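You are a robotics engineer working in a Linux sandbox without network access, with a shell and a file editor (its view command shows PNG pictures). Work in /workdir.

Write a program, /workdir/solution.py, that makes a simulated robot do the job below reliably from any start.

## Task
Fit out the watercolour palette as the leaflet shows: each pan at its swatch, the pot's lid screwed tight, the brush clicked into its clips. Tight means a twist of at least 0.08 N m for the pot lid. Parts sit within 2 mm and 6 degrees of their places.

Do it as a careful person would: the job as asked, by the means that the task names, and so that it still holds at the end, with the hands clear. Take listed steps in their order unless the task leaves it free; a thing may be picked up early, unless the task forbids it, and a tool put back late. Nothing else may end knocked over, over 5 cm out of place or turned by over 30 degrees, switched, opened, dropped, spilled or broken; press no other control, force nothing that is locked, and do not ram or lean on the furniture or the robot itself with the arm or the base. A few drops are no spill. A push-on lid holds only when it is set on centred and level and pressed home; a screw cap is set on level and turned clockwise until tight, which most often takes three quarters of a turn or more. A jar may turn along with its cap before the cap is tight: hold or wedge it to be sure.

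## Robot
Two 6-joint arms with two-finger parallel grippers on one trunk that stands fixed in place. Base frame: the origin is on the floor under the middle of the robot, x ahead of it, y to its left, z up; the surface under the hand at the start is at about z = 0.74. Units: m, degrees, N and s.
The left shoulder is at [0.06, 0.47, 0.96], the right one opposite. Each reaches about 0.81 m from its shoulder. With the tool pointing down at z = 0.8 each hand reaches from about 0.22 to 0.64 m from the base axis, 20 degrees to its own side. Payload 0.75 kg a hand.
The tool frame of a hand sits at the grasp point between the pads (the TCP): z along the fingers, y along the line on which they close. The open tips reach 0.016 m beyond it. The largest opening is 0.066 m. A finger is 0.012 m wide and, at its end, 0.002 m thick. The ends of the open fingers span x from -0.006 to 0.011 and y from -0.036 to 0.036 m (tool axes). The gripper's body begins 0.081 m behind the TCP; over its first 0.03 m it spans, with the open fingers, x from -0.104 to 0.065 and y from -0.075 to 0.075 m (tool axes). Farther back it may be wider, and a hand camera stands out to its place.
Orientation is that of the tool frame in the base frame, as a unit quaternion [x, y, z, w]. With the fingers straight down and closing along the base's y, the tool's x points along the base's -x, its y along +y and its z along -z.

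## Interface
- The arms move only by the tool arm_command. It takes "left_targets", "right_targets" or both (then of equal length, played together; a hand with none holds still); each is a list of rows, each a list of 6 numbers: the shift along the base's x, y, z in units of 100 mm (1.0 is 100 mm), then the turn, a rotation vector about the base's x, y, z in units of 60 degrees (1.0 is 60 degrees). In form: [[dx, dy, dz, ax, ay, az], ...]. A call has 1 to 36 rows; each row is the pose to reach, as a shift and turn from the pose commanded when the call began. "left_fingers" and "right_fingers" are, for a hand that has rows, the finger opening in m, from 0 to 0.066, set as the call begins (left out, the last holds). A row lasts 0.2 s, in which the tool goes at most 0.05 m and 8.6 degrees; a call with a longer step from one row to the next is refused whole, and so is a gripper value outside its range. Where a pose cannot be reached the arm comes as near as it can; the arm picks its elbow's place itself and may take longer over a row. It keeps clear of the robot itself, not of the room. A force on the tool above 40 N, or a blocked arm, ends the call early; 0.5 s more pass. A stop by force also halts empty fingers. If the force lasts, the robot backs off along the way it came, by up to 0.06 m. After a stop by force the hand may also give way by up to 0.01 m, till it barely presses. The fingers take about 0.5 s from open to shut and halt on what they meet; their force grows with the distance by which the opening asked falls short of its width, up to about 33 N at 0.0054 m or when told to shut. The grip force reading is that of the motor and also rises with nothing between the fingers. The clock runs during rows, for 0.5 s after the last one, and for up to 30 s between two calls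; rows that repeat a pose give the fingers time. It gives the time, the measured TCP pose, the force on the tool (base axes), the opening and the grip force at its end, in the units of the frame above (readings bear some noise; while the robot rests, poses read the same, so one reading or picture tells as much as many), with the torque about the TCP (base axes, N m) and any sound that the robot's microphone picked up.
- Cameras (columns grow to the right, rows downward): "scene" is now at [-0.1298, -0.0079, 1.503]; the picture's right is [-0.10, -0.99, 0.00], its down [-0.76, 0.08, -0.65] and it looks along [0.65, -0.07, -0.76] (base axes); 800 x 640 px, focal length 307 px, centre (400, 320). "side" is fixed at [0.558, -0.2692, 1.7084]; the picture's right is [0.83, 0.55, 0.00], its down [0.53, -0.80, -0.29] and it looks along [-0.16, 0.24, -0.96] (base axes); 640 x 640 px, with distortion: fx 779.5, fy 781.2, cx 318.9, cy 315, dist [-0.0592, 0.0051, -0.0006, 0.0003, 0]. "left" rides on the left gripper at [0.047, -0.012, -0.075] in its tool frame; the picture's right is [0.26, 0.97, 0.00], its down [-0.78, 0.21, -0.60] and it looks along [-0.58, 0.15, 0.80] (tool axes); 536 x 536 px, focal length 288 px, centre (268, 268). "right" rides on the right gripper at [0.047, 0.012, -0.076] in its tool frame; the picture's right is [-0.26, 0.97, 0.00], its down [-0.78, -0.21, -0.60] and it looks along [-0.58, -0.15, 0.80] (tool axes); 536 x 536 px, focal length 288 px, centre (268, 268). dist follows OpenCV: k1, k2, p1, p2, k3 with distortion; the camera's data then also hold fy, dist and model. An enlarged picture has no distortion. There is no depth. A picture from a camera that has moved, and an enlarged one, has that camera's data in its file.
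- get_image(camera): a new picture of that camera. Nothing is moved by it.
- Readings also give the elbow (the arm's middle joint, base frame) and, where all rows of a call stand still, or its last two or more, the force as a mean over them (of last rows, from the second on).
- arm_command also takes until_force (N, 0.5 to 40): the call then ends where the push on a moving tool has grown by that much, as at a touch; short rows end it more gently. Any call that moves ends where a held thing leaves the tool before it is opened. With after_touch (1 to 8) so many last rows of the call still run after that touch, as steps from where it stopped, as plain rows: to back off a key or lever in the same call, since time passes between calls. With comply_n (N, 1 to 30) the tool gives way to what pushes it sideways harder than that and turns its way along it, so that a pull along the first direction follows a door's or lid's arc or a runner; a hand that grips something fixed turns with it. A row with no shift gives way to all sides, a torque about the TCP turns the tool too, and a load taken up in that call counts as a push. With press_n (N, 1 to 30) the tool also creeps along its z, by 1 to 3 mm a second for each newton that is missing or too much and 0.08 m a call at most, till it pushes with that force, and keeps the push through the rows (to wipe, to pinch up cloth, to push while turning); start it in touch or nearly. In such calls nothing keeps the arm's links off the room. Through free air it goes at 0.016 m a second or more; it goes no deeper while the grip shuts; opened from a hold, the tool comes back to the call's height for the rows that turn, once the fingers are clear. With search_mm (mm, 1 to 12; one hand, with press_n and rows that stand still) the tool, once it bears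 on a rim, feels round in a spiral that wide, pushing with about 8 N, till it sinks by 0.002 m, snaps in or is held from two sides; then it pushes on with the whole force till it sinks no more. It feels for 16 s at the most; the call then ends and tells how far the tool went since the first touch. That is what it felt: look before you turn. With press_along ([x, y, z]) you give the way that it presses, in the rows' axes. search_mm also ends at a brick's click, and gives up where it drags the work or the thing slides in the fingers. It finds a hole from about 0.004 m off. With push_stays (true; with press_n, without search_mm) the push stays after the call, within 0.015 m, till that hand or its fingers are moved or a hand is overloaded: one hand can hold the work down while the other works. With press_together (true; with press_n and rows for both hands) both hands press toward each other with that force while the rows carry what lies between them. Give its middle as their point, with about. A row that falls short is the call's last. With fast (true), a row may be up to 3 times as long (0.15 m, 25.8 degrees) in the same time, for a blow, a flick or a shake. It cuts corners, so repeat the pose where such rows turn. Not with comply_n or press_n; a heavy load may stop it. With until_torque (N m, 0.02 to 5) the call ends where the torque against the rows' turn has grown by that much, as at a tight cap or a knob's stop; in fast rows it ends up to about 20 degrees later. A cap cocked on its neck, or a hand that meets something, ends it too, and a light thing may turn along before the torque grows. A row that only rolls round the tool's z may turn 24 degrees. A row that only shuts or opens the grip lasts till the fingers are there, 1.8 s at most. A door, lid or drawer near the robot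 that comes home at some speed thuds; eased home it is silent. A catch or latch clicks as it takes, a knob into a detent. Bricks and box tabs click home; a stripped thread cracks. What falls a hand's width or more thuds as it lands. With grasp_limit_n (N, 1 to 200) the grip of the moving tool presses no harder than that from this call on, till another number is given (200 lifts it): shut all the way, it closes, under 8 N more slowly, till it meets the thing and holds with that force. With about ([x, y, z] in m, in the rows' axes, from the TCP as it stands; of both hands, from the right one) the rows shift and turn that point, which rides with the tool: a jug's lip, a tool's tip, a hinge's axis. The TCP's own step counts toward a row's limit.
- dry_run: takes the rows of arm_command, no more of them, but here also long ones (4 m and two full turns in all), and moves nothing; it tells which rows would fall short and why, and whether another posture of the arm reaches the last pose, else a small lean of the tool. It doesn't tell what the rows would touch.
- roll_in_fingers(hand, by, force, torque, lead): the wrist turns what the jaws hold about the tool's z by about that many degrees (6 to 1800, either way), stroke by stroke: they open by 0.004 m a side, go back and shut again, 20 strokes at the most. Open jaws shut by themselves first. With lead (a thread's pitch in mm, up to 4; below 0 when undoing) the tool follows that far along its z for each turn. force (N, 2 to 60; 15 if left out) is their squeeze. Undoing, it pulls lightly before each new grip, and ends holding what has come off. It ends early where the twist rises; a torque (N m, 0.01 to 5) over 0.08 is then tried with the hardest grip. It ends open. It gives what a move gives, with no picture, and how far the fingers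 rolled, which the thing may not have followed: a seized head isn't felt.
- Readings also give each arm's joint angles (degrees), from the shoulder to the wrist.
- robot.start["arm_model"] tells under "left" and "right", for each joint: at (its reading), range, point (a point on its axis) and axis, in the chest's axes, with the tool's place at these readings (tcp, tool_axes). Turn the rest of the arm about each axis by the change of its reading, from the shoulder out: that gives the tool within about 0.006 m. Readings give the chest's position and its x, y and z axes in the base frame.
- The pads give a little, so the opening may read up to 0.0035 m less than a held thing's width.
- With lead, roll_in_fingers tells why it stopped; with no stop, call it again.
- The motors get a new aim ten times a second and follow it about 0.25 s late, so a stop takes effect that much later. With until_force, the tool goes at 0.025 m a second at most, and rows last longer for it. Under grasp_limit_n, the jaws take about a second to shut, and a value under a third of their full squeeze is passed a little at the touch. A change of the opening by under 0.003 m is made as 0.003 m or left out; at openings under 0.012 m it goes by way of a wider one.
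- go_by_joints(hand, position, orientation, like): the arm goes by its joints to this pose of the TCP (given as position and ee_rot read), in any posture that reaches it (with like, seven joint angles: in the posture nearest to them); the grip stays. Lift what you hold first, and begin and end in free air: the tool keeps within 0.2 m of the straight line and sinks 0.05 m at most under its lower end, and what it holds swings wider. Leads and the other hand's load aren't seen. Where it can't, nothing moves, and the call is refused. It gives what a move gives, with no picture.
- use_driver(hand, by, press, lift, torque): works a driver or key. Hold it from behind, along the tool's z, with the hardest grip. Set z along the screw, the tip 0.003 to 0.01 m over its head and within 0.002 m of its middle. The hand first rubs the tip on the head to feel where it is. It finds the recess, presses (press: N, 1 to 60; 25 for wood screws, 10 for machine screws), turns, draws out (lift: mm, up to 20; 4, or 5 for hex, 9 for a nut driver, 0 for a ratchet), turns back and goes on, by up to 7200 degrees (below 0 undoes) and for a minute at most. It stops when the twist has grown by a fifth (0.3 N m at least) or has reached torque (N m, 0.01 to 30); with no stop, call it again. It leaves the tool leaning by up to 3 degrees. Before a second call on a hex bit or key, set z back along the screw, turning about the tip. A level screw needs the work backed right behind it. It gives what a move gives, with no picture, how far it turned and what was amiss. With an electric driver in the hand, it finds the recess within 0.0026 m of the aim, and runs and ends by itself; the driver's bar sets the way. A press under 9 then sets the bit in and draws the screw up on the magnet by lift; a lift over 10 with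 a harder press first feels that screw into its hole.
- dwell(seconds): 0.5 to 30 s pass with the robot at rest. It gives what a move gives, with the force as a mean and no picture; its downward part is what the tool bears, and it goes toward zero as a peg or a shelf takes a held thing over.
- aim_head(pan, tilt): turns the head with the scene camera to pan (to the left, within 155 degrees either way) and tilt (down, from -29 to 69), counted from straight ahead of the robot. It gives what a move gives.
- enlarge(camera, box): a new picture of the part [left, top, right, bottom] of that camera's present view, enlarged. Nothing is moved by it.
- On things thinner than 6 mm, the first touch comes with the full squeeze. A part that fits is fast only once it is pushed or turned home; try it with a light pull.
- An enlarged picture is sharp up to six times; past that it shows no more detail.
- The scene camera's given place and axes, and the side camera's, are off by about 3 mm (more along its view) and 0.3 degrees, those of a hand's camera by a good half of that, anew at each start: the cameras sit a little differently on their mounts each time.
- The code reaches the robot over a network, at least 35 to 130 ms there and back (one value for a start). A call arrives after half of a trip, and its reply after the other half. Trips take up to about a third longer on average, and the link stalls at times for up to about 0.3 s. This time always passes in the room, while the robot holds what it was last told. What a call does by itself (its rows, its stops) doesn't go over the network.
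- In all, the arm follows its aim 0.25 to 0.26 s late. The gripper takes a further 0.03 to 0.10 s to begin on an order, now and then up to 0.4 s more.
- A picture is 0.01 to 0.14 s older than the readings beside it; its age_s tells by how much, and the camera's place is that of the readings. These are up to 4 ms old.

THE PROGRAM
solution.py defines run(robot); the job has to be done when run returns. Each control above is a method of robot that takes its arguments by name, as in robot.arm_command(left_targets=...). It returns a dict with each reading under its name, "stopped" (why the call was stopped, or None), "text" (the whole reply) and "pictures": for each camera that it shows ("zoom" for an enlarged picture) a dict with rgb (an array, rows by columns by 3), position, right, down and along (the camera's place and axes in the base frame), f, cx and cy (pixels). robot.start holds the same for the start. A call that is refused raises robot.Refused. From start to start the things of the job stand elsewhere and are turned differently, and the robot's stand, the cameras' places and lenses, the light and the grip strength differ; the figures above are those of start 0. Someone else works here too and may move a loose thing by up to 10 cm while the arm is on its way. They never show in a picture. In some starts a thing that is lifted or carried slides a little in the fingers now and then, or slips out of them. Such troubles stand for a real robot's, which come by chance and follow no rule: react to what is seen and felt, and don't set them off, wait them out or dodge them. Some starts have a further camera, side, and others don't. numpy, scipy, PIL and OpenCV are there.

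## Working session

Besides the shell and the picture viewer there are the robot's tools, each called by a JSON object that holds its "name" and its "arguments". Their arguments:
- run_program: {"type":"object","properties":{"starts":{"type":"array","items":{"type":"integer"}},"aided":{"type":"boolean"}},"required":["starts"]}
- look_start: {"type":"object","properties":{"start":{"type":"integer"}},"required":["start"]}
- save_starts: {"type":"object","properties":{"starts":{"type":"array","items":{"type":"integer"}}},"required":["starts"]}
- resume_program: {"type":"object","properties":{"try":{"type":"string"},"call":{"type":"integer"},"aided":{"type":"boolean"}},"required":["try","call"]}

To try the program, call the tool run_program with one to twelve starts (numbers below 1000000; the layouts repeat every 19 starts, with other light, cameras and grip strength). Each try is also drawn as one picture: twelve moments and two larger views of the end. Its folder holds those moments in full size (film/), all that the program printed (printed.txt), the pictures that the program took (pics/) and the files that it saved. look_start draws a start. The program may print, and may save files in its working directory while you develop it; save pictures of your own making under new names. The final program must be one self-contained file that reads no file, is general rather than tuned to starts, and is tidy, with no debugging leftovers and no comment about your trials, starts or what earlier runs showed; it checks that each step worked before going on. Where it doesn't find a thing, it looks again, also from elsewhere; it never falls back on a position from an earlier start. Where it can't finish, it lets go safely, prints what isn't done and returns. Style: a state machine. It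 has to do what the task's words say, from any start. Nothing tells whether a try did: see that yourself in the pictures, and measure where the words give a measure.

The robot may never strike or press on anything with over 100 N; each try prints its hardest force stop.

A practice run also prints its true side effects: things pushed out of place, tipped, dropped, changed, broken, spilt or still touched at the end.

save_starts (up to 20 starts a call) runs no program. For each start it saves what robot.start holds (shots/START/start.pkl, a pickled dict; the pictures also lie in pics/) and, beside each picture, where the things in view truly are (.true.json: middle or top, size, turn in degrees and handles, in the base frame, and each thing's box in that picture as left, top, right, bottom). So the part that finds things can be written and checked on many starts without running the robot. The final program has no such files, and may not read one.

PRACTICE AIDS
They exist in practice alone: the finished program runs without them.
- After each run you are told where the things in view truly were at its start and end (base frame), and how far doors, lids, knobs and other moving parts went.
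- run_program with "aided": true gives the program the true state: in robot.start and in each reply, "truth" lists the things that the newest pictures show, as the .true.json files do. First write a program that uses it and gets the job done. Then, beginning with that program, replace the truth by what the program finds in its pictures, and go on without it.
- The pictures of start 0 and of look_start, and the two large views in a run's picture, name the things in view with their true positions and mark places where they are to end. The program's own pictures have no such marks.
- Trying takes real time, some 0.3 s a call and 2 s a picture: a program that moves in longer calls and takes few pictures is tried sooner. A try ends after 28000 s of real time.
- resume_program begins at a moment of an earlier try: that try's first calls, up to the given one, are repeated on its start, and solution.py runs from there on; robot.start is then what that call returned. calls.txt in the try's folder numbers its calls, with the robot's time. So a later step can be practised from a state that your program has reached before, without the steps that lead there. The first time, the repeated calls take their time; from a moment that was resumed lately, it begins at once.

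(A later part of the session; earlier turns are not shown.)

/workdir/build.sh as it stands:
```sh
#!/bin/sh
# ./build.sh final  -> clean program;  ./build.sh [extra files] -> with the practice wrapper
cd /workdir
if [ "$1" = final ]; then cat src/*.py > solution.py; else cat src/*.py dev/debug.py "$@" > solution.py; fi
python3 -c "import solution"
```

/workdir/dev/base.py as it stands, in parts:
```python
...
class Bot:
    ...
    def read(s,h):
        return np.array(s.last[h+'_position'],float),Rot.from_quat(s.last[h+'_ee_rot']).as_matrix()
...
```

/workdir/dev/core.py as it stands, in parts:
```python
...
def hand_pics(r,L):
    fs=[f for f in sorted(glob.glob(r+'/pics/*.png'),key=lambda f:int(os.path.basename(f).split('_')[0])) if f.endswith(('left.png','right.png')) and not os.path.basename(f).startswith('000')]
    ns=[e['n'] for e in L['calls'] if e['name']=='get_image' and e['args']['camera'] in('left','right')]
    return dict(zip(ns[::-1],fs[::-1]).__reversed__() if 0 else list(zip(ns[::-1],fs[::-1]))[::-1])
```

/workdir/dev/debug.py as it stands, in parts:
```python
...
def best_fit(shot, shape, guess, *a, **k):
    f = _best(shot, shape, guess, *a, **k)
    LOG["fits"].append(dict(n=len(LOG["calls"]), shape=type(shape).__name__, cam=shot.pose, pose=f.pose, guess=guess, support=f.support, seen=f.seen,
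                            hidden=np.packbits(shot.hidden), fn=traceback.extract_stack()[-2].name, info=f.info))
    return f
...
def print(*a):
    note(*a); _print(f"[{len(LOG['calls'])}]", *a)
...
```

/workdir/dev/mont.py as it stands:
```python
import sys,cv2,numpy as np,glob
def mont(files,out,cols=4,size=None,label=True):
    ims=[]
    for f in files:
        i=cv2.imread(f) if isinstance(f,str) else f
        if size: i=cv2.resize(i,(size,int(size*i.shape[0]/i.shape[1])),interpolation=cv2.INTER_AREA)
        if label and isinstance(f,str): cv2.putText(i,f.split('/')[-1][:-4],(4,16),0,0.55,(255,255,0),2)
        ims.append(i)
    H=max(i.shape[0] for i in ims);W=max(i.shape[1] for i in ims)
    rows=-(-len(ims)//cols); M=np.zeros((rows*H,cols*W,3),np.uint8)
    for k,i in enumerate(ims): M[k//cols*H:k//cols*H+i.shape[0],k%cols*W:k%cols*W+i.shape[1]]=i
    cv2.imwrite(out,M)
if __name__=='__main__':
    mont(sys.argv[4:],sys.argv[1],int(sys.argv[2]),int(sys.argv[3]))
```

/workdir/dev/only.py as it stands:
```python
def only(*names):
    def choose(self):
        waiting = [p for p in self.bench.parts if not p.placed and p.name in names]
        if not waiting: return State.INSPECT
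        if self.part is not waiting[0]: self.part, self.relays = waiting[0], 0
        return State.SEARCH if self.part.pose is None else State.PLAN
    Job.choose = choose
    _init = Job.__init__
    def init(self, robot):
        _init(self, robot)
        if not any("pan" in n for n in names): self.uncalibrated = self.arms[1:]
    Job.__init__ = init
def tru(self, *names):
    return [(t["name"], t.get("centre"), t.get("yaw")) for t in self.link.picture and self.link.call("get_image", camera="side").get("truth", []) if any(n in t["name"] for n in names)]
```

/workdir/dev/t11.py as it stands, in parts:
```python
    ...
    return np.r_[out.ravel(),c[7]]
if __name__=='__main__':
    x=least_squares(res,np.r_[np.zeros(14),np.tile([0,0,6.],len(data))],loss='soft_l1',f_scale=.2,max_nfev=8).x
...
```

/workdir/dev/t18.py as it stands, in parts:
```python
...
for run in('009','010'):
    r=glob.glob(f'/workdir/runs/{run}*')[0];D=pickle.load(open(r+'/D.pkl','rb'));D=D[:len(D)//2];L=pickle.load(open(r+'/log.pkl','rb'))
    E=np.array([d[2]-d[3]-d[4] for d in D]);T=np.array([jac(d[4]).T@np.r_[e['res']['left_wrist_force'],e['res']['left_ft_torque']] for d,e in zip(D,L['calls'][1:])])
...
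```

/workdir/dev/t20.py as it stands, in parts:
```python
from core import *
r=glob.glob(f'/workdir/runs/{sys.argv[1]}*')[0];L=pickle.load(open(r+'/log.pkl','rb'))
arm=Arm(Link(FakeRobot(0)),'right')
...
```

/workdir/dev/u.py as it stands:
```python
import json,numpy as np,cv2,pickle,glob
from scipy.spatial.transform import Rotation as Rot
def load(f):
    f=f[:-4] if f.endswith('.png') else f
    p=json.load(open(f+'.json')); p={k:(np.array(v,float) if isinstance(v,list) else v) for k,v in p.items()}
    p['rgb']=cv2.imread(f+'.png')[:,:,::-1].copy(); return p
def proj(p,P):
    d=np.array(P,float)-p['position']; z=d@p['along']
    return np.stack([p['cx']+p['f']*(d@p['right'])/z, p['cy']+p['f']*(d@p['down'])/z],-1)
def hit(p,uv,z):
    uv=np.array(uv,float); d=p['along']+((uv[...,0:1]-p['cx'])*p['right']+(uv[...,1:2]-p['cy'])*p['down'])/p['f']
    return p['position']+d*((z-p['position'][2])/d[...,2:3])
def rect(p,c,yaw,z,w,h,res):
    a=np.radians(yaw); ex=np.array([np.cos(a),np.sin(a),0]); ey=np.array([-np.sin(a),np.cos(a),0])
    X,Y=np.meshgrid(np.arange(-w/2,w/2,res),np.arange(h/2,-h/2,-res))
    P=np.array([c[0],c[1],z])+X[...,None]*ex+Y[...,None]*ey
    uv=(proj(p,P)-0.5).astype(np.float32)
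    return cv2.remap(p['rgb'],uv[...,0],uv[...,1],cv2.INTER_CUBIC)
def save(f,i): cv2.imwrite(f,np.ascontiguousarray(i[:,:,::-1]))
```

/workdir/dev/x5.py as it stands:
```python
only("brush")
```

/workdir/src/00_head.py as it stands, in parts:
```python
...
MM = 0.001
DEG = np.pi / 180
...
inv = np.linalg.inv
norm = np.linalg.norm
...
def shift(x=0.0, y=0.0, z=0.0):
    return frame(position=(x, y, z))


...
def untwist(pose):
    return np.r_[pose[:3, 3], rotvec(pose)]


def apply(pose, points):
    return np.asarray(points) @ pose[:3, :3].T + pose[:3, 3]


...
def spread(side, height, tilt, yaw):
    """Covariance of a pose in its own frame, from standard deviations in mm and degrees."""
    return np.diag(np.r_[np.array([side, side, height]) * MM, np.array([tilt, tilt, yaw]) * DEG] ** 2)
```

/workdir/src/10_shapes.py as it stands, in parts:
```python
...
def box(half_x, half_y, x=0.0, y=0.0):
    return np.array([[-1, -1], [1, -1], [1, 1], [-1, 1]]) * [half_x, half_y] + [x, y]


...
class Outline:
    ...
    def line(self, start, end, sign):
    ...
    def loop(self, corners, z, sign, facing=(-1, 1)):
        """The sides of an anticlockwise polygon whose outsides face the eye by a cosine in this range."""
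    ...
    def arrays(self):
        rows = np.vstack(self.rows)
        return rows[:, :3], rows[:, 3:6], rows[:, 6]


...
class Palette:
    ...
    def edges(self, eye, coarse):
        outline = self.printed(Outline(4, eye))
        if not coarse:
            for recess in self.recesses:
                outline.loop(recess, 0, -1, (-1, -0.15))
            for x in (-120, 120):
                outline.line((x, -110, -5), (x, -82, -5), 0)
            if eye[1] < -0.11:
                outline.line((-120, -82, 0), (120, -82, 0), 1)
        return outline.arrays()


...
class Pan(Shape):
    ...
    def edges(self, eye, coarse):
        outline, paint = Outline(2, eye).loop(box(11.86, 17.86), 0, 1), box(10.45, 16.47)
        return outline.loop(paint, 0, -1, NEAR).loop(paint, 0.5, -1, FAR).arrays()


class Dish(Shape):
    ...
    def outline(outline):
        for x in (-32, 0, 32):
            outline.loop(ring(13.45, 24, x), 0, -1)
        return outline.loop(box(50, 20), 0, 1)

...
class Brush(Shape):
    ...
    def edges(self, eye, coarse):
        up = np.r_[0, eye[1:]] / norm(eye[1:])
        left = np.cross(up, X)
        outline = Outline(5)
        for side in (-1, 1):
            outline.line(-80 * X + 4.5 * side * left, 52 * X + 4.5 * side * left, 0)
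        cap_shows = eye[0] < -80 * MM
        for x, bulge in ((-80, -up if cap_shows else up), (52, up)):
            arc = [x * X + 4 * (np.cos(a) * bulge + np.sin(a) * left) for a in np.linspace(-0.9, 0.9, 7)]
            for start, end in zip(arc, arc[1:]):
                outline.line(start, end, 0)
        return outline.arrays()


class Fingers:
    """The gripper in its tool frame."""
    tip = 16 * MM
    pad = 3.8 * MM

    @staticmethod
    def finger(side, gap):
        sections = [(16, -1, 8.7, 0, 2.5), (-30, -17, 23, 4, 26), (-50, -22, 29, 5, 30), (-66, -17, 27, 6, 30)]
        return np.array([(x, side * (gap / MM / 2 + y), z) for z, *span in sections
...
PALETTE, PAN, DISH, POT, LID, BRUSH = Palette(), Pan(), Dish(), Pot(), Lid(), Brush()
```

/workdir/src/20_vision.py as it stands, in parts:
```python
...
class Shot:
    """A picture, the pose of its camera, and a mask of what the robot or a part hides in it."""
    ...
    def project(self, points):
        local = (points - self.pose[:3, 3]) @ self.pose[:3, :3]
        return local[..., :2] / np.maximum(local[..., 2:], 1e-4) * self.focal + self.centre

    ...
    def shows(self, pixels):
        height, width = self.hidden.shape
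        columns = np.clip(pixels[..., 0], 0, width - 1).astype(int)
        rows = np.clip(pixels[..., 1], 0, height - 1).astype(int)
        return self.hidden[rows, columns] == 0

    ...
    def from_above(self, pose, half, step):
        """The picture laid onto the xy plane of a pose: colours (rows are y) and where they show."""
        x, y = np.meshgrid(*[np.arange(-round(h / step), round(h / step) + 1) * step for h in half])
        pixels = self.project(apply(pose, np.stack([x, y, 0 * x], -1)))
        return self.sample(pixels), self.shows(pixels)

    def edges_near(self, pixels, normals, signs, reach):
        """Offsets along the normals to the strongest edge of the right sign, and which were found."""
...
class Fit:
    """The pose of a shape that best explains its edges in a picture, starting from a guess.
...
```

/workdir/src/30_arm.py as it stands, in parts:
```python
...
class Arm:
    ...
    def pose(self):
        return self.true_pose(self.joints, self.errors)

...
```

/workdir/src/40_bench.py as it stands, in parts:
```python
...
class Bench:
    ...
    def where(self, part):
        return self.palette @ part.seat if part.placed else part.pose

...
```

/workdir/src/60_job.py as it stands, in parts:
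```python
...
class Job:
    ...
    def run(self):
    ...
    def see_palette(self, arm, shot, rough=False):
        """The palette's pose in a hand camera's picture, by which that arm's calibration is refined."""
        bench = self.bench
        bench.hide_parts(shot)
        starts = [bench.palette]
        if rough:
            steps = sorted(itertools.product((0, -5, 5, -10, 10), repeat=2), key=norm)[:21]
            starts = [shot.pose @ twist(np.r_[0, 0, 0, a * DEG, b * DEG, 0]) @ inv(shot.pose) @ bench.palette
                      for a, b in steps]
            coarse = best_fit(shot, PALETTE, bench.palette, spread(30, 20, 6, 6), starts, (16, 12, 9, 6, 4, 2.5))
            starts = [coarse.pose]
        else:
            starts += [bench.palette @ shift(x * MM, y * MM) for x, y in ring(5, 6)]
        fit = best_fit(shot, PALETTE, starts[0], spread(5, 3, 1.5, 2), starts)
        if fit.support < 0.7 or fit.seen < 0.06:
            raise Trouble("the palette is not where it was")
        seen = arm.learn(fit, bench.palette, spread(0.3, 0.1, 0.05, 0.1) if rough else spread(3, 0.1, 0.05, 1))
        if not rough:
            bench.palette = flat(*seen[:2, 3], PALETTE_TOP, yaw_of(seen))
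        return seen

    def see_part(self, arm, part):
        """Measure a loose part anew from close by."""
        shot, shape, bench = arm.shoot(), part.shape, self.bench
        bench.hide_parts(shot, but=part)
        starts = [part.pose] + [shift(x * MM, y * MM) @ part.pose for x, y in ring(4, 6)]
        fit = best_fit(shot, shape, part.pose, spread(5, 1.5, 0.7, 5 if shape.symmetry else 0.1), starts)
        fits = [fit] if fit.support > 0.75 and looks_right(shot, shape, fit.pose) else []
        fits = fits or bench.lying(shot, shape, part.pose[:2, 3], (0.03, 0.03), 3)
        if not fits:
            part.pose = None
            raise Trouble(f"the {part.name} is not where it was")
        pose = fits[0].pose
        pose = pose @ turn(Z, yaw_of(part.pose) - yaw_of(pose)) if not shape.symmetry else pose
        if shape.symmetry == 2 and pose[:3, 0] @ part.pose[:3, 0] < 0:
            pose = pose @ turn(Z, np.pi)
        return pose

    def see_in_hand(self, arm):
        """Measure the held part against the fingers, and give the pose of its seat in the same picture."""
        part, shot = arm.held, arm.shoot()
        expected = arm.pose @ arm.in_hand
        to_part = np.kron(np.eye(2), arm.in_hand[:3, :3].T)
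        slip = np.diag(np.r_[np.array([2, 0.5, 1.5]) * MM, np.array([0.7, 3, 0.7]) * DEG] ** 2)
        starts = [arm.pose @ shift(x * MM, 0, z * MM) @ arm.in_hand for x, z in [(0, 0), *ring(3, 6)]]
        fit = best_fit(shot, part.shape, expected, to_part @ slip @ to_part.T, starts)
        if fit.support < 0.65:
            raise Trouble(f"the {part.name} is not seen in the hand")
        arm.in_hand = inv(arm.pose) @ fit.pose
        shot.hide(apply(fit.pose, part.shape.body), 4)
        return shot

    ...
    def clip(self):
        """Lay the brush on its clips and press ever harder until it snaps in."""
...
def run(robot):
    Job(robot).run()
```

View /workdir/v/a.png

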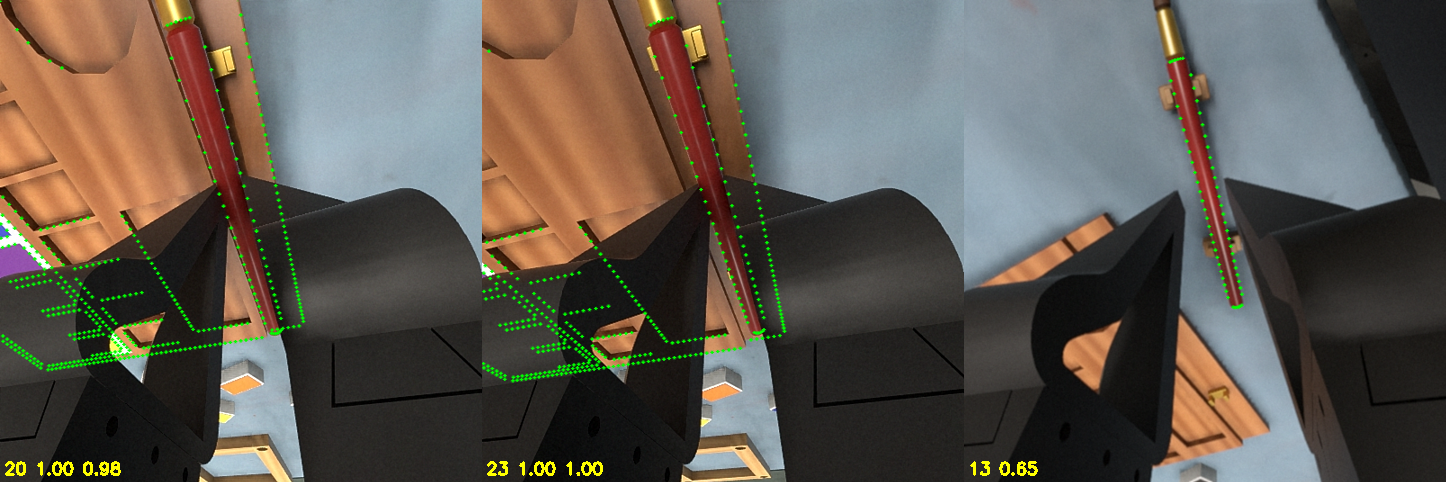

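```bash
cd /workdir && python3 - <<'E'
import json,glob
d=json.load(open(sorted(glob.glob('shots/0/pics/*scene*.true.json'))[0]))
print(d.keys())
for t in d['things']:
    if any(w in t['name'] for w in('brush','palette','lid','pot')): print(t)
E
cat > dev/t21.py <<'E'
from core import *
# metric top views around a point of a fitted shape: run n shape x y z half
def top(run,n,shape,x,y,z,half,step=0.05):
    r=glob.glob(f'/workdir/runs/{run}*')[0];L=pickle.load(open(r+'/log.pkl','rb'))
    F=[f for f in L['fits'] if f['n']==n and f['shape']==shape][-1];sh=Shot(load(hand_pics(r,L)[n]),F['cam'])
    im,_=sh.from_above(F['pose']@shift(x*MM,y*MM,z*MM),np.array(half)*MM,step*MM)
    im=np.ascontiguousarray(im.clip(0,255).astype(np.uint8)[::-1,:,::-1])
    h,w=im.shape[:2]
    for k in range(int(np.ceil(x-half[0])),int(x+half[0])+1):
        u=int((k-x+half[0])/step);cv2.line(im,(u,h-1),(u,h-(14 if k%5==0 else 6)),(0,255,0))
        if k%5==0: cv2.putText(im,str(k),(u-10,h-18),0,.4,(0,255,0))
    for k in range(int(np.ceil(y-half[1])),int(y+half[1])+1):
        v=h-1-int((k-y+half[1])/step);cv2.line(im,(0,v),(14 if k%5==0 else 6,v),(0,255,0))
        if k%5==0: cv2.putText(im,str(k),(16,v+4),0,.4,(0,255,0))
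    cv2.putText(im,f"{run[:3]} {n} z{z} eye{apply(inv(F['pose']),F['cam'][:3,3]).round(3)*1000}",(30,14),0,.42,(0,255,255))
    return im
if __name__=='__main__':
    rows=[]
    for run in('016_start0','016_start2','017_start0','017_start2'):
        r=glob.glob(f'/workdir/runs/{run}*')[0];L=pickle.load(open(r+'/log.pkl','rb'))
        for f in L['fits']:
            if f['shape']=='Palette' and f['support']>.85:
                sh=Shot(dict(rgb=np.zeros((536,536,3)),f=288,cx=268,cy=268,right=X,down=Y,along=Z,position=Z),f['cam'])
                sh.hidden=np.unpackbits(f['hidden']).reshape(536,536)
                for x in(-45,45):
                    p=apply(f['pose'],np.array([[x-6,-106,0],[x+6,-86,0],[x+6,-106,0],[x-6,-86,0]])*MM)
                    if sh.shows(sh.project(p)).all(): print(run,f['n'],x,round(f['seen'],2),apply(inv(f['pose']),f['cam'][:3,3])*1000)
E
cd dev; python3 t21.py
```

```text
dict_keys(['time_s', 'things'])
{'name': 'watercolour palette', 'centre': [0.425, -0.052, 0.748], 'size': [0.24, 0.22, 0.017], 'yaw': -90.0, 'tilt': 0, 'foot_top_z': [0.74, 0.757], 'box': [356, 311, 441, 378]}
{'name': 'water pot', 'centre': [0.397, -0.234, 0.759], 'size': [0.041, 0.041, 0.039], 'yaw': -22.0, 'tilt': 0, 'foot_top_z': [0.74, 0.779], 'box': [449, 333, 464, 351]}
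{'name': 'pot lid', 'centre': [0.31, -0.332, 0.746], 'size': [0.043, 0.043, 0.013], 'yaw': 164.0, 'tilt': 0, 'foot_top_z': [0.74, 0.753], 'box': [488, 358, 505, 373]}
{'name': 'travel brush', 'centre': [0.239, -0.191, 0.752], 'size': [0.168, 0.009, 0.009], 'yaw': -101.0, 'tilt': 5, 'foot_top_z': [0.748, 0.757], 'box': [422, 388, 485, 395]}
{'name': 'brush rest', 'centre': [0.24, -0.187, 0.746], 'size': [0.09, 0.022, 0.013], 'yaw': -101.0, 'tilt': 0, 'foot_top_z': [0.74, 0.753], 'box': [435, 388, 469, 399]}
016_start0 8 -45 0.72 [-14.94 -98.5  239.92]
016_start0 8 45 0.72 [-14.94 -98.5  239.92]
016_start0 8 -45 0.76 [-14.87 -98.24 240.02]
016_start0 8 45 0.76 [-14.87 -98.24 240.02]
016_start0 10 45 0.89 [ 96.8  -13.39 243.02]
016_start0 10 45 0.88 [ 96.9  -13.16 243.04]
016_start0 23 45 0.18 [-90.36 -45.61 102.05]
016_start0 27 45 0.24 [-92.65 -39.97 127.88]
016_start0 37 45 0.12 [ 34.95 -46.76 120.06]
016_start0 40 45 0.12 [ 42.7  -52.04 114.03]
016_start0 44 45 0.16 [ 35.01 -44.95 133.29]
016_start2 8 -45 0.76 [  -2.96 -102.22  245.91]
016_start2 8 45 0.76 [  -2.96 -102.22  245.91]
016_start2 8 -45 0.78 [  -2.83 -101.79  246.08]
016_start2 8 45 0.78 [  -2.83 -101.79  246.08]
016_start2 10 45 0.87 [ 96.06  -9.15 243.  ]
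016_start2 10 45 0.87 [ 96.19  -8.92 242.99]
016_start2 19 -45 0.13 [  3.73 -66.88 102.95]
016_start2 23 -45 0.13 [  5.7  -69.97  92.03]
016_start2 30 -45 0.2 [  9.33 -64.43 115.37]
016_start2 40 45 0.13 [ 32.62 -44.37 122.14]
016_start2 42 45 0.11 [ 40.67 -55.31 113.93]
016_start2 48 45 0.17 [ 31.83 -45.71 134.31]
016_start2 58 -45 0.07 [ 67.12 -12.24 140.18]
017_start0 8 -45 0.72 [-15.86 -98.74 239.93]
017_start0 8 45 0.72 [-15.86 -98.74 239.93]
017_start0 8 -45 0.75 [-15.94 -98.47 240.01]
017_start0 8 45 0.75 [-15.94 -98.47 240.01]
017_start0 10 45 0.89 [ 95.23 -13.27 243.09]
017_start0 10 45 0.87 [ 95.33 -13.08 243.11]
017_start0 25 45 0.19 [-90.4 -44.1 103.9]
017_start0 31 45 0.25 [-87.48 -39.89 131.56]
017_start0 41 45 0.12 [ 32.45 -45.2  120.02]
017_start0 43 45 0.11 [ 39.91 -50.96 115.02]
017_start0 47 45 0.16 [ 31.94 -43.68 132.14]
017_start0 127 45 0.44 [  68.55 -103.49  155.3 ]
017_start0 156 45 0.21 [  51.04 -123.18  113.82]
017_start2 8 -45 0.76 [  -3.2  -102.39  246.07]
017_start2 8 45 0.76 [  -3.2  -102.39  246.07]
017_start2 8 -45 0.78 [  -3.11 -101.99  246.24]
017_start2 8 45 0.78 [  -3.11 -101.99  246.24]
017_start2 10 45 0.87 [ 96.18 -10.28 242.99]
017_start2 10 45 0.87 [ 96.28 -10.05 243.  ]
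017_start2 21 -45 0.14 [  6.54 -67.69 106.54]
017_start2 25 -45 0.13 [  7.24 -70.4   93.67]
017_start2 31 -45 0.22 [  9.74 -62.89 119.2 ]
017_start2 42 45 0.12 [ 32.6  -46.18 120.  ]
017_start2 44 45 0.11 [ 39.76 -54.02 113.64]
017_start2 48 45 0.17 [ 31.94 -47.43 133.38]
017_start2 58 -45 0.08 [ 66.13 -13.   140.48]
017_start2 124 45 0.4 [  66.52 -104.78  152.13]
017_start2 155 45 0.23 [  44.09 -120.98  116.76]
```

```bash
cd /workdir/dev && cat > t22.py <<'E'
from t21 import *
a=[top('017_start0',127,'Palette',45,-96,3,(12,16),.07),top('017_start2',124,'Palette',45,-96,3,(12,16),.07),top('017_start2',44,'Palette',45,-96,3,(12,16),.07),top('018_start0',23,'Palette',45,-96,3,(12,16),.07)]
b=[top('017_start0',132,'Brush',56,0,0,(12,16),.07),top('018_start0',23,'Brush',56,0,0,(12,16),.07),top('017_start0',168,'Brush',-76,0,0,(12,16),.07),top('018_start0',20,'Palette',45,-96,3,(12,16),.07)]
c=top('018_start5',13,'Brush',5,0,0,(96,10),.14)
A=np.vstack([np.hstack(a),np.hstack(b)]);c=cv2.copyMakeBorder(c,0,0,0,max(0,A.shape[1]-c.shape[1]),0)[:,:A.shape[1]]
cv2.imwrite('/workdir/v/a.png',np.vstack([A,c]))
E
python3 t22.py
```

```text
(no output)
```

View /workdir/v/a.png

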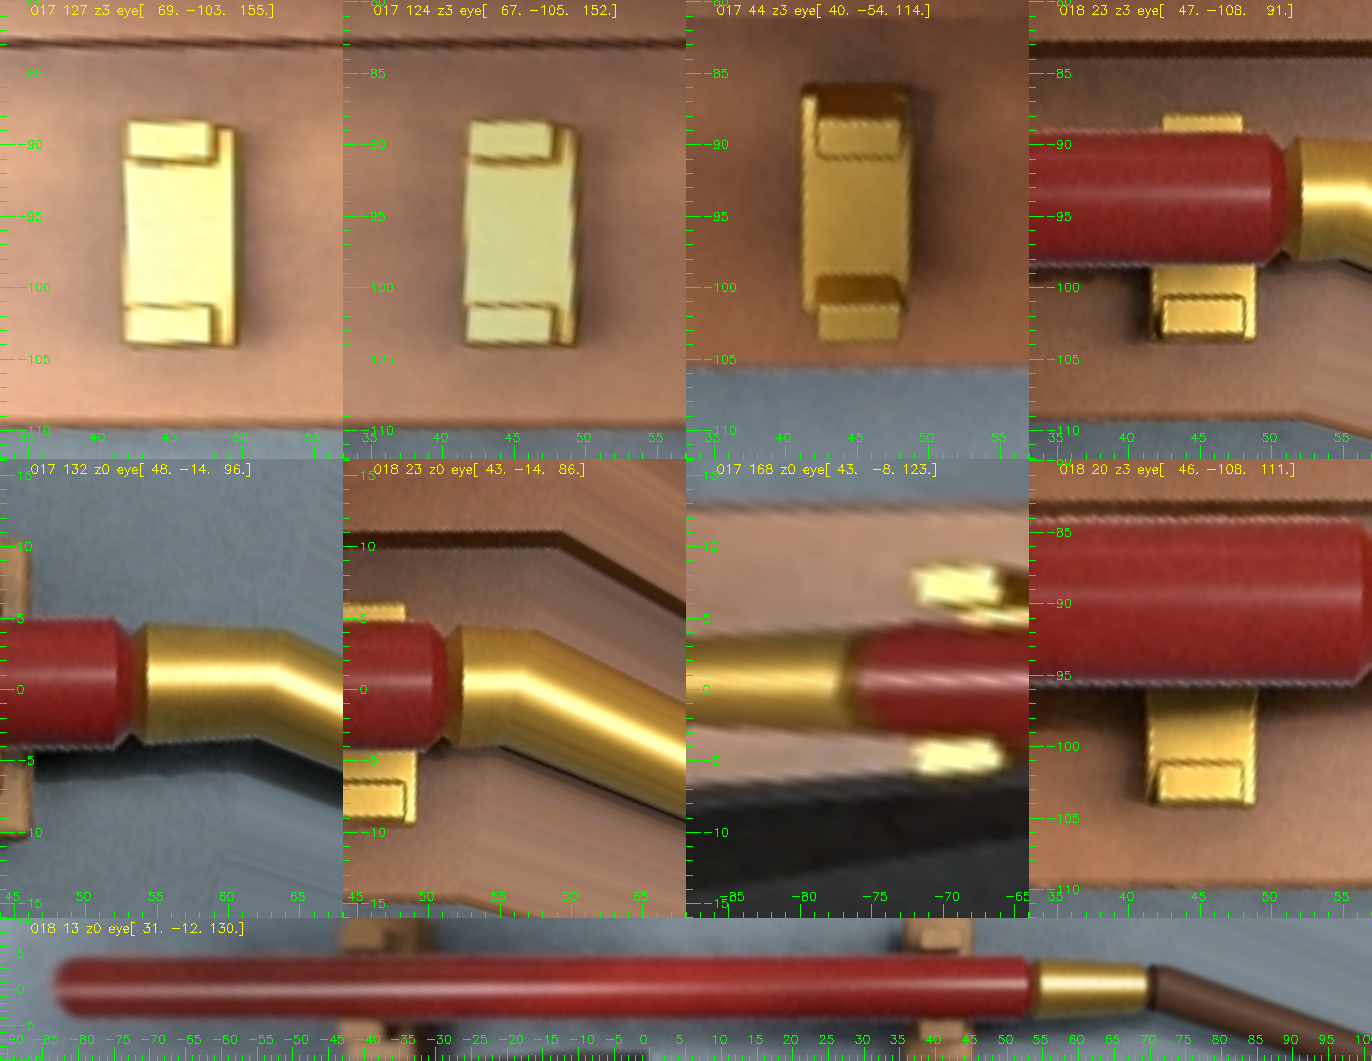

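```bash
cd /workdir && python3 - <<'E'
p='src/10_shapes.py';s=open(p).read()
s=s.replace('''            if eye[1] < -0.11:
                outline.line((-120, -82, 0), (120, -82, 0), 1)
        return outline.arrays()
''','''            if eye[1] + 82 * MM < -0.2 * eye[2]:
                outline.line((-120, -82, 0), (120, -82, 0), 1)
            outline.spacing = 1.2
            for x in (-45, 45):
                if norm(eye[:2] / MM - [x, -96]) < 0.3 * eye[2] / MM:
                    outline.line((x + 3.5, -104, -4.5), (x + 3.5, -89, -4.5), 1)
                    outline.line((x - 3.5, -89, -4.5), (x - 3.5, -104, -4.5), 1)
                    outline.loop(box(3, 7.85, x, -96), 3, 1, (-1, -0.02))
        return outline.arrays()
''')
a=s.index("        cap_shows = eye[0]");b=s.index("class Fingers")
s=s[:a]+'''        outline.spacing = 0.5
        for x, bulge, sign in ((-79.5, -up if eye[0] < -80 * MM else up, 0), (53.2, up, 1)):
            angles = np.linspace(0.9, -0.9, 9)
            arc = [x * X + 4.1 * (np.cos(angle) * bulge + np.sin(angle) * left) for angle in angles]
            for start, end in zip(arc, arc[1:]):
                outline.line(start, end, sign)
        return outline.arrays()


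'''+s[b:]
open(p,'w').write(s)
p='dev/debug.py';s=open(p).read()
s=s.replace("info=f.info))","info=f.info, cov=a[0]))")
open(p,'w').write(s)
E
cat > dev/t23.py <<'E'
from core import *
SH=dict(Palette=PALETTE,Pan=PAN,Dish=DISH,Pot=POT,Lid=LID,Brush=BRUSH)
def logged(runs,shape):
    for r in sorted(sum((glob.glob(f'/workdir/runs/{x}*') for x in runs),[])):
        L=pickle.load(open(r+'/log.pkl','rb'));P=hand_pics(r,L)
        for f in L['fits']:
            if f['shape']==shape and f['n'] in P:
                sh=Shot(load(P[f['n']]),f['cam']);sh.hidden=np.unpackbits(f['hidden'])[:sh.hidden.size].reshape(sh.hidden.shape)
                yield os.path.basename(r),f,sh,L
def resid(sh,shape,pose):
    P,T,S=shape.edges(apply(inv(pose),sh.pose[:3,3]),False)
    px=sh.project(apply(pose,P));al=sh.project(apply(pose,P+T*1e-4))-px;n=al[:,::-1]*[1,-1]/norm(al,axis=1)[:,None]
    o,f=sh.edges_near(px,n,S,1.5);return P,np.where(f,o,np.nan),sh.shows(px)
if __name__=='__main__':
    ims=[]
    for r,f,sh,L in logged(['017','018'],'Brush'):
        cov=spread(5,1.5,.7,5) if f['fn']=='see_part' else spread(2,1,1,1)
        g=Fit(sh,BRUSH,f['guess'],cov,(8,5,3,2,1.5),f['guess']);P,o,v=resid(sh,BRUSH,g.pose)
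        n=(len(P)-16)//2;G=[slice(0,n),slice(n,2*n),slice(2*n,2*n+8),slice(2*n+8,None)]
        print(r,f['n'],f['fn'],f"{f['support']:.2f}->{g.support:.2f}",untwist(inv(f['guess'])@g.pose)*[1e3,1e3,1e3,57,57,57],*[f"|{np.nanmedian(o[k][v[k]]) if v[k].any() else 9:.2f} {np.mean(abs(o[k][v[k]])<.8) if v[k].any() else 0:.2f}" for k in G])
    for r,f,sh,L in logged(['017','018'],'Palette'):
        if L['calls'][f['n']-1]['state'] not in('clip','check'): continue
        g=Fit(sh,PALETTE,f['guess'],spread(5,3,1.5,2),(8,5,3,2,1.5),f['guess']);P,o,v=resid(sh,PALETTE,g.pose);k=(abs(abs(P[:,0])-.045)<.004)&(P[:,1]<-.085)&(P[:,1]>-.105)&v
        print(r,f['n'],f"{f['support']:.2f}->{g.support:.2f}",v.sum(),untwist(inv(f['pose'])@g.pose)*[1e3,1e3,1e3,57,57,57],o[k].round(1) if k.sum()<20 else (k.sum(),np.mean(abs(o[k])<.8)))
E
cd dev; python3 t23.py 2>&1 | grep -v Warn
```

```text
  print(r,f['n'],f['fn'],f"{f['support']:.2f}->{g.support:.2f}",untwist(inv(f['guess'])@g.pose)*[1e3,1e3,1e3,57,57,57],*[f"|{np.nanmedian(o[k][v[k]]) if v[k].any() else 9:.2f} {np.mean(abs(o[k][v[k]])<.8) if v[k].any() else 0:.2f}" for k in G])
017_start0 130 see_part 0.88->0.71 [-3.1  -1.19 -0.9   0.01  0.56  0.67] |0.19 0.92 |-0.83 0.48 |-0.02 1.00 |-0.23 0.62
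017_start0 132 see_part 0.85->0.86 [-1.55 -0.12 -0.17 -0.   -0.1  -0.12] |0.33 0.84 |-0.19 0.84 |-0.05 1.00 |-0.17 1.00
017_start0 136 see_in_hand 0.95->0.91 [-0.02  0.   -0.01  0.   -0.43  0.25] |0.05 0.71 |-0.00 1.00 |9.00 0.00 |-0.18 1.00
017_start0 138 see_in_hand 0.96->0.91 [-1.36 -0.5   2.16  0.01 -1.25  0.4 ] |-0.06 1.00 |0.17 0.71 |9.00 0.00 |-0.20 1.00
017_start0 156 check 0.96->0.39 [-0.   -0.45  0.7   0.   -0.26  0.73] |-0.18 0.82 |0.29 0.33 |9.00 0.00 |nan 0.00
017_start0 168 see_part 0.70->0.35 [ 0.52 -0.35  2.18  0.    0.81 -0.75] |-0.01 0.80 |-0.96 0.00 |-0.31 0.12 |-0.20 0.38
017_start0 180 see_part 0.72->0.38 [ 1.08 -0.16  0.93  0.    0.44 -0.66] |-0.06 0.84 |-1.31 0.00 |0.43 0.12 |-0.23 0.38
017_start2 127 see_part 0.85->0.88 [-0.08  0.15 -0.67 -0.01  0.52  0.31] |0.52 0.76 |-0.27 0.92 |-0.00 1.00 |-0.15 1.00
017_start2 129 see_part 0.82->0.86 [-0.95  0.41 -0.91 -0.01  0.62  0.11] |0.43 0.68 |-0.23 0.92 |0.02 1.00 |-0.16 1.00
017_start2 134 see_in_hand 0.86->0.87 [-0.02  1.06  0.35  0.02 -0.5  -0.84] |-0.24 0.75 |0.05 0.90 |0.11 0.67 |-0.19 1.00
017_start2 136 see_in_hand 0.94->0.97 [-1.09 -0.68 -1.23 -0.    0.64  0.94] |0.02 1.00 |-0.03 0.95 |nan 0.00 |-0.20 1.00
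017_start2 155 check 0.93->0.91 [-1.53  0.66  1.1  -0.01  1.76  0.13] |0.01 0.80 |-0.01 0.92 |-0.07 1.00 |-0.12 1.00
017_start2 167 see_part 0.53->0.42 [-0.    0.45 -5.18 -0.   -0.18  0.33] |0.21 1.00 |-1.29 0.24 |nan 0.00 |nan 0.00
017_start2 179 see_part 0.63->0.52 [-0.    0.37 -5.96 -0.   -0.07  0.23] |0.23 1.00 |-1.17 0.40 |-1.27 0.00 |nan 0.00
018_start0 13 see_part 0.96->0.83 [-1.18 -1.56  0.01  0.02  0.47  0.19] |0.34 0.72 |-0.20 0.84 |-0.01 1.00 |-0.16 1.00
018_start0 16 see_part 0.79->0.82 [ 0.63 -0.48  1.13  0.    0.06 -0.  ] |0.26 0.84 |-0.05 0.72 |-0.00 1.00 |-0.17 1.00
018_start0 20 see_in_hand 1.00->1.00 [ 0.35 -0.38  2.98  0.02 -1.34 -0.  ] |-0.14 1.00 |0.15 1.00 |9.00 0.00 |-0.20 1.00
018_start0 23 see_in_hand 1.00->0.96 [-0.95  0.16 -2.77  0.    1.33  0.28] |0.11 0.88 |-0.19 1.00 |9.00 0.00 |-0.20 1.00
018_start2 13 see_part 0.82->0.83 [ 0.44  0.09 -0.92 -0.01  0.4   0.2 ] |0.64 0.64 |-0.18 0.88 |-0.00 1.00 |-0.17 1.00
018_start2 16 see_part 0.82->0.82 [-1.08  0.45 -0.96 -0.01  0.58  0.23] |0.35 0.68 |-0.17 0.84 |0.01 1.00 |-0.19 1.00
018_start2 20 see_in_hand 1.00->1.00 [-0.78 -0.02  1.38  0.   -0.71 -0.02] |-0.11 1.00 |0.04 1.00 |9.00 0.00 |-0.21 1.00
018_start2 22 see_in_hand 0.94->0.94 [-1.2  -0.03  0.22 -0.   -0.08  0.  ] |0.02 1.00 |0.00 0.90 |9.00 0.00 |-0.21 1.00
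018_start5 13 see_part 0.65->0.61 [ 1.66  2.08 -0.87 -0.03  0.4   0.01] |0.28 0.68 |-0.90 0.40 |-0.05 1.00 |-0.10 0.62
017_start0 31 0.96->0.96 170 [ 0.  0.  0. -0. -0.  0.] []
017_start0 47 0.97->0.97 110 [ 0.  0.  0. -0. -0. -0.] []
017_start0 127 0.98->0.93 333 [-0.06  0.02  0.03 -0.02 -0.03 -0.04] (np.int64(40), np.float64(0.6))
017_start0 136 1.00->0.88 108 [ 0.32 -0.33  0.55 -0.64  0.47  0.39] (np.int64(25), np.float64(0.6))
017_start0 138 0.99->0.99 69 [ 0.  0. -0. -0. -0.  0.] []
017_start0 156 1.00->0.99 158 [ 0.05 -0.01  0.02 -0.02  0.04  0.04] [-0.2 -0.3 -0.   nan -0.2 -0.3 -0.2 -0.2]
017_start2 31 1.00->1.00 146 [ 0.  0.  0.  0.  0. -0.] []
017_start2 48 0.96->0.96 114 [ 0. -0.  0. -0.  0. -0.] []
017_start2 124 0.98->0.93 307 [-0.12  0.09  0.01 -0.04 -0.07 -0.11] (np.int64(40), np.float64(0.6))
017_start2 134 1.00->0.98 99 [ 0.16 -0.13  0.1  -0.04  0.08  0.19] [ 0.6  0.4  0.1 -0.5 -0.5  nan -0.  -0.  -0.   nan -0.  -0.6 -0.8]
017_start2 136 1.00->0.99 105 [ 0.15 -0.06  0.05 -0.03  0.16  0.11] [-0.5 -0.3 -0.4 -0.6  0.  -0.1  0.3  nan  nan  nan -0.7 -0.7]
017_start2 155 1.00->0.96 177 [ 0.1  -0.02  0.02  0.    0.09  0.09] [-0.7 -0.9 -1.   1.5  1.2  nan  nan -0.   0.   0.1  0. ]
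018_start0 20 0.98->0.81 68 [ 0.09 -0.11  0.09 -0.05  0.04  0.19] [-0.1 -0.1 -0.1 -0.2 -0.3  nan  nan  0.9 -0.1 -0.3 -1.5 -1.5 -1.5 -1.6  nan  nan -0.3 -1. ]
018_start0 23 1.00->0.96 55 [ 0.19 -0.07  0.05 -0.09  0.    0.17] [-0.  -0.  -0.1  0.5  0.2  0.2  nan  nan -0.2 -0.5]
018_start2 20 0.96->0.96 93 [-0.06  0.05 -0.06  0.09 -0.01 -0.14] [nan nan]
018_start2 22 1.00->0.97 73 [ 0.23  0.01  0.07 -0.08 -0.01  0.  ] [-0.3 -0.5  0.5  0.9 -0.1]
```

```bash
cd /workdir && python3 - <<'E'
p='src/10_shapes.py';s=open(p).read()
s=s.replace('''                    outline.loop(box(3, 7.85, x, -96), 3, 1, (-1, -0.02))
''','')
s=s.replace("outline.spacing = 1.2","outline.spacing = 1")
s=s.replace("outline.line(-80 * X + 4.5 * side * left, 52 * X + 4.5 * side * left, 0)","outline.line(-80 * X + 4.35 * side * left, 52 * X + 4.35 * side * left, 0)")
open(p,'w').write(s)
p='src/60_job.py';s=open(p).read()
s=s.replace("fit.seen < 0.06","fit.seen < 0.03")
s=s.replace('''        slip = np.diag(np.r_[np.array([2, 0.5, 1.5]) * MM, np.array([0.7, 3, 0.7]) * DEG] ** 2)
''','''        loose = 0.3 if part.shape is BRUSH else 1
        slip = np.diag(np.r_[np.array([2, 0.5, 1.5 * loose]) * MM, np.array([0.7, 3 * loose, 0.7]) * DEG] ** 2)
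''')
s=s.replace("fit.support > 0.75 and looks_right","fit.support > (0.6 if shape is BRUSH else 0.75) and looks_right")
open(p,'w').write(s)
E
cd dev; python3 t23.py 2>&1 | grep see_ | cut -c1-140 | head -24; cd ..;  ./build.sh dev/only.py dev/x5.py
```

```text
017_start0 130 see_part 0.88->0.91 [-2.05 -1.36 -0.23  0.01  0.78  0.66] |0.15 0.83 |-0.44 0.92 |-0.04 1.00 |-0.15 1.00
017_start0 132 see_part 0.85->0.86 [-1.59 -0.16  0.42  0.   -0.55 -0.2 ] |0.02 0.88 |-0.02 0.84 |0.00 1.00 |-0.18 1.00
017_start0 136 see_in_hand 0.95->1.00 [ 0.15  0.39 -1.18 -0.01  0.68  0.56] |0.11 1.00 |-0.05 1.00 |9.00 0.00 |-0.17 1.00
017_start0 138 see_in_hand 0.96->1.00 [-1.3  -0.49  1.41 -0.   -0.49  0.33] |-0.07 1.00 |0.08 1.00 |9.00 0.00 |-0.19 1.00
017_start0 168 see_part 0.70->0.47 [ 0.67 -0.75 -0.05  0.    0.15  0.07] |0.01 1.00 |-1.09 0.08 |0.33 0.12 |-0.18 0.38
017_start0 180 see_part 0.72->0.50 [ 1.1  -0.71 -0.27  0.    0.24  0.16] |0.03 1.00 |-0.72 0.12 |-0.68 0.12 |-0.14 0.38
017_start2 127 see_part 0.85->0.91 [-0.08  0.16 -0.6  -0.    0.51  0.13] |0.19 0.88 |-0.10 0.92 |-0.00 1.00 |-0.16 1.00
017_start2 129 see_part 0.82->0.85 [-0.99  0.37 -0.29 -0.    0.18 -0.04] |0.17 0.80 |-0.06 0.80 |-0.02 1.00 |-0.18 1.00
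017_start2 134 see_in_hand 0.86->0.82 [-0.1   1.01  1.04  0.02 -0.96 -0.98] |-0.15 0.88 |0.16 0.85 |0.52 0.33 |-0.21 1.00
017_start2 136 see_in_hand 0.94->0.92 [-1.21 -0.88  0.52 -0.   -0.08  0.77] |-0.09 1.00 |0.02 0.90 |-1.01 0.00 |-0.22 1.00
017_start2 167 see_part 0.53->0.70 [ 0.    0.23 -4.88 -0.   -0.58  0.46] |0.38 0.96 |-0.44 0.92 |nan 0.00 |nan 0.00
017_start2 179 see_part 0.63->0.73 [-0.    0.14 -4.54 -0.   -0.54  0.33] |0.23 1.00 |-0.61 0.84 |nan 0.00 |nan 0.00
018_start0 13 see_part 0.96->0.86 [-1.18 -1.48  0.17  0.01  0.35  0.26] |0.10 0.83 |-0.06 0.80 |-0.00 1.00 |-0.16 1.00
018_start0 16 see_part 0.79->0.85 [ 0.58 -0.54  1.62  0.   -0.32 -0.05] |0.05 0.84 |0.00 0.80 |-0.00 1.00 |-0.15 1.00
018_start0 20 see_in_hand 1.00->1.00 [ 0.15 -0.68  4.6   0.02 -2.21 -0.1 ] |-0.16 1.00 |0.38 1.00 |9.00 0.00 |-0.18 1.00
018_start0 23 see_in_hand 1.00->0.95 [-1.12 -0.23 -0.76 -0.    0.55  0.28] |-0.01 0.86 |-0.06 1.00 |9.00 0.00 |-0.21 1.00
018_start2 13 see_part 0.82->0.89 [ 0.43  0.18 -0.67 -0.    0.23  0.2 ] |0.15 0.84 |-0.09 0.88 |0.00 1.00 |-0.19 1.00
018_start2 16 see_part 0.82->0.88 [-1.11  0.45 -0.56 -0.    0.3   0.06] |0.20 0.84 |-0.13 0.84 |-0.02 1.00 |-0.17 1.00
018_start2 20 see_in_hand 1.00->1.00 [-0.95 -0.19  2.94  0.01 -1.25 -0.15] |-0.37 1.00 |0.08 1.00 |9.00 0.00 |-0.20 1.00
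018_start2 22 see_in_hand 0.94->0.94 [-1.36 -0.24  2.   -0.   -0.79 -0.15] |-0.21 1.00 |0.08 0.90 |9.00 0.00 |-0.18 1.00
018_start5 13 see_part 0.65->0.86 [ 1.66  1.93 -1.08 -0.03  0.56 -0.17] |0.36 0.92 |-0.28 0.88 |-0.05 1.00 |-0.06 0.50
```

{"name": "run_program", "arguments": {"starts": [0,5], "aided": true}}

```text
start 0: the program ran to its end; ended at 67 s after 47 calls; force stops 0; side effects: none; picture: runs/019_start0/film.png
truly, at the start (base frame, m): watercolour palette middle [0.425, -0.052, 0.748], turned -90.0 degrees; paint pan middle [0.427, 0.194, 0.747], turned -132.0 degrees; paint pan middle [0.382, 0.134, 0.747], turned -66.0 degrees; paint pan middle [0.515, 0.13, 0.747], turned 42.0 degrees; paint pan middle [0.24, 0.167, 0.747], turned -173.0 degrees; paint pan middle [0.324, 0.186, 0.747], turned 129.0 degrees; paint pan middle [0.503, 0.217, 0.747], turned -152.0 degrees; paint pan middle [0.281, 0.253, 0.747], turned -100.0 degrees; paint pan middle [0.452, 0.117, 0.747], turned 52.0 degrees; mixing dish middle [0.52, -0.226, 0.748], turned 1.0 degrees; water pot middle [0.397, -0.234, 0.759], turned -22.0 degrees; pot lid middle [0.31, -0.332, 0.746], turned 164.0 degrees; travel brush middle [0.239, -0.191, 0.752], turned -101.0 degrees; brush rest middle [0.24, -0.187, 0.746], turned -101.0 degrees; mould rib middle [0.282, 0.355, 0.747], turned -90.0 degrees; mould rib middle [0.282, 0.4, 0.747], turned -90.0 degrees
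truly, at the end (base frame, m): watercolour palette middle [0.425, -0.052, 0.748], turned -90.0 degrees; paint pan middle [0.427, 0.194, 0.747], turned -132.0 degrees; paint pan middle [0.382, 0.134, 0.747], turned -66.0 degrees; paint pan middle [0.515, 0.13, 0.747], turned 42.0 degrees; paint pan middle [0.24, 0.167, 0.747], turned -173.0 degrees; paint pan middle [0.324, 0.186, 0.747], turned 129.0 degrees; paint pan middle [0.503, 0.217, 0.747], turned -152.0 degrees; paint pan middle [0.281, 0.253, 0.747], turned -100.0 degrees; paint pan middle [0.452, 0.117, 0.747], turned 52.0 degrees; mixing dish middle [0.52, -0.226, 0.748], turned 1.0 degrees; water pot middle [0.397, -0.234, 0.759], turned -22.0 degrees; pot lid middle [0.31, -0.332, 0.746], turned 164.0 degrees; travel brush middle [0.329, -0.056, 0.757], turned -90.0 degrees; mould rib middle [0.282, 0.445, 0.747], turned -90.0 degrees; mould rib middle [0.282, 0.4, 0.747], turned -90.0 degrees; mould rib middle [0.282, 0.49, 0.747], turned -90.0 degrees
[46] check: the brush does not sit in its place

start 5: the program ran to its end; ended at 77 s after 50 calls; force stops 0; side effects: none; picture: runs/019_start5/film.png
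truly, at the start (base frame, m): watercolour palette middle [0.44, -0.095, 0.748], turned -100.0 degrees; paint pan middle [0.431, 0.214, 0.747], turned -78.0 degrees; paint pan middle [0.485, 0.126, 0.747], turned 88.0 degrees; paint pan middle [0.595, 0.203, 0.747], turned 88.0 degrees; paint pan middle [0.264, 0.019, 0.747], turned -144.0 degrees; paint pan middle [0.278, 0.08, 0.747], turned -116.0 degrees; paint pan middle [0.585, 0.101, 0.747], turned -146.0 degrees; paint pan middle [0.332, 0.146, 0.747], turned -113.0 degrees; paint pan middle [0.468, 0.076, 0.747], turned -81.0 degrees; mixing dish middle [0.563, -0.328, 0.748], turned -119.0 degrees; water pot middle [0.384, -0.296, 0.759], turned -77.0 degrees; pot lid middle [0.281, -0.359, 0.746], turned 13.0 degrees; travel brush middle [0.252, -0.177, 0.752], turned -115.0 degrees; brush rest middle [0.254, -0.174, 0.746], turned -115.0 degrees; mould rib middle [0.282, 0.355, 0.747], turned -90.0 degrees; mould rib middle [0.282, 0.4, 0.747], turned -90.0 degrees
truly, at the end (base frame, m): watercolour palette middle [0.44, -0.095, 0.748], turned -100.0 degrees; paint pan middle [0.431, 0.214, 0.747], turned -78.0 degrees; paint pan middle [0.485, 0.126, 0.747], turned 88.0 degrees; paint pan middle [0.595, 0.203, 0.747], turned 88.0 degrees; paint pan middle [0.264, 0.019, 0.747], turned -144.0 degrees; paint pan middle [0.278, 0.08, 0.747], turned -116.0 degrees; paint pan middle [0.585, 0.101, 0.747], turned -146.0 degrees; paint pan middle [0.332, 0.146, 0.747], turned -113.0 degrees; paint pan middle [0.468, 0.076, 0.747], turned -81.0 degrees; mixing dish middle [0.563, -0.328, 0.748], turned -119.0 degrees; water pot middle [0.384, -0.296, 0.759], turned -77.0 degrees; pot lid middle [0.281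, -0.359, 0.746], turned 13.0 degrees; travel brush middle [0.345, -0.082, 0.757], turned -100.0 degrees; mould rib middle [0.282, 0.445, 0.747], turned -90.0 degrees; mould rib middle [0.282, 0.4, 0.747], turned -90.0 degrees; mould rib middle [0.282, 0.49, 0.747], turned -90.0 degrees
```

```bash
cd /workdir && for r in runs/019*; do cat $r/notes.txt | cut -c1-220; done
```

```text
[6] survey missing []
[10] plan brush right lean 0 x0 cost 0.0 [ 243.25 -186.62  753.27] 
[35] clip touch 3.914470770019607
[36] clip 8 [-0.25 -0.3   3.91] [-1.4, -1.9, 9.9] []
[37] clip 13 [-0.25 -0.4   3.91] [0.4, 0.3, 14.5] []
[38] clip 18 [-0.25 -0.35  3.74] [-1.0, -0.2, 18.9] []
[39] clip 23 [ 0.69 -0.44 -1.05] [1.2, 1.8, 19.0] []
[40] clip 27 [ 0.69 -0.34 -1.25] [-1.1, -2.2, 31.2] []
[41] clip 30 [ 0.59 -0.34 -1.35] [-4.1, -5.3, 33.9] []
[42] clip 33 [ 0.59 -0.44 -1.25] [-6.3, -8.5, 34.5] []
[46] check brush 0.9393939393939394 [0.2  0.24 1.66] 2.2724672621242474 False
[46] check: the brush does not sit in its place
[6] survey missing ['brush']
[14] plan brush right lean 0 x0 cost 2.4 [ 246.59 -175.07  751.64] 
[38] clip touch 4.253320436054309
[39] clip 8 [-0.85  0.15  4.26] [0.1, 0.0, 11.9] []
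[40] clip 13 [-0.87  0.25  4.26] [-2.4, -3.7, 15.1] []
[41] clip 18 [-0.68  0.47  2.53] [-4.1, -5.1, 19.2] ['heard: snap']
[42] clip 23 [-0.7   0.57  2.53] [-0.3, -1.5, 28.7] []
[43] clip 27 [-0.61  0.68  2.51] [0.4, 0.0, 33.6] []
[44] clip 30 [-0.63  0.78  2.51] [-0.9, -1.4, 39.1] []
[45] clip 33 [-0.63  0.78  2.51] [-6.5, -6.8, 39.0] []
[49] check brush 0.9038461538461539 [ 0.09  0.3  -0.32] 3.499304524414198 True
```

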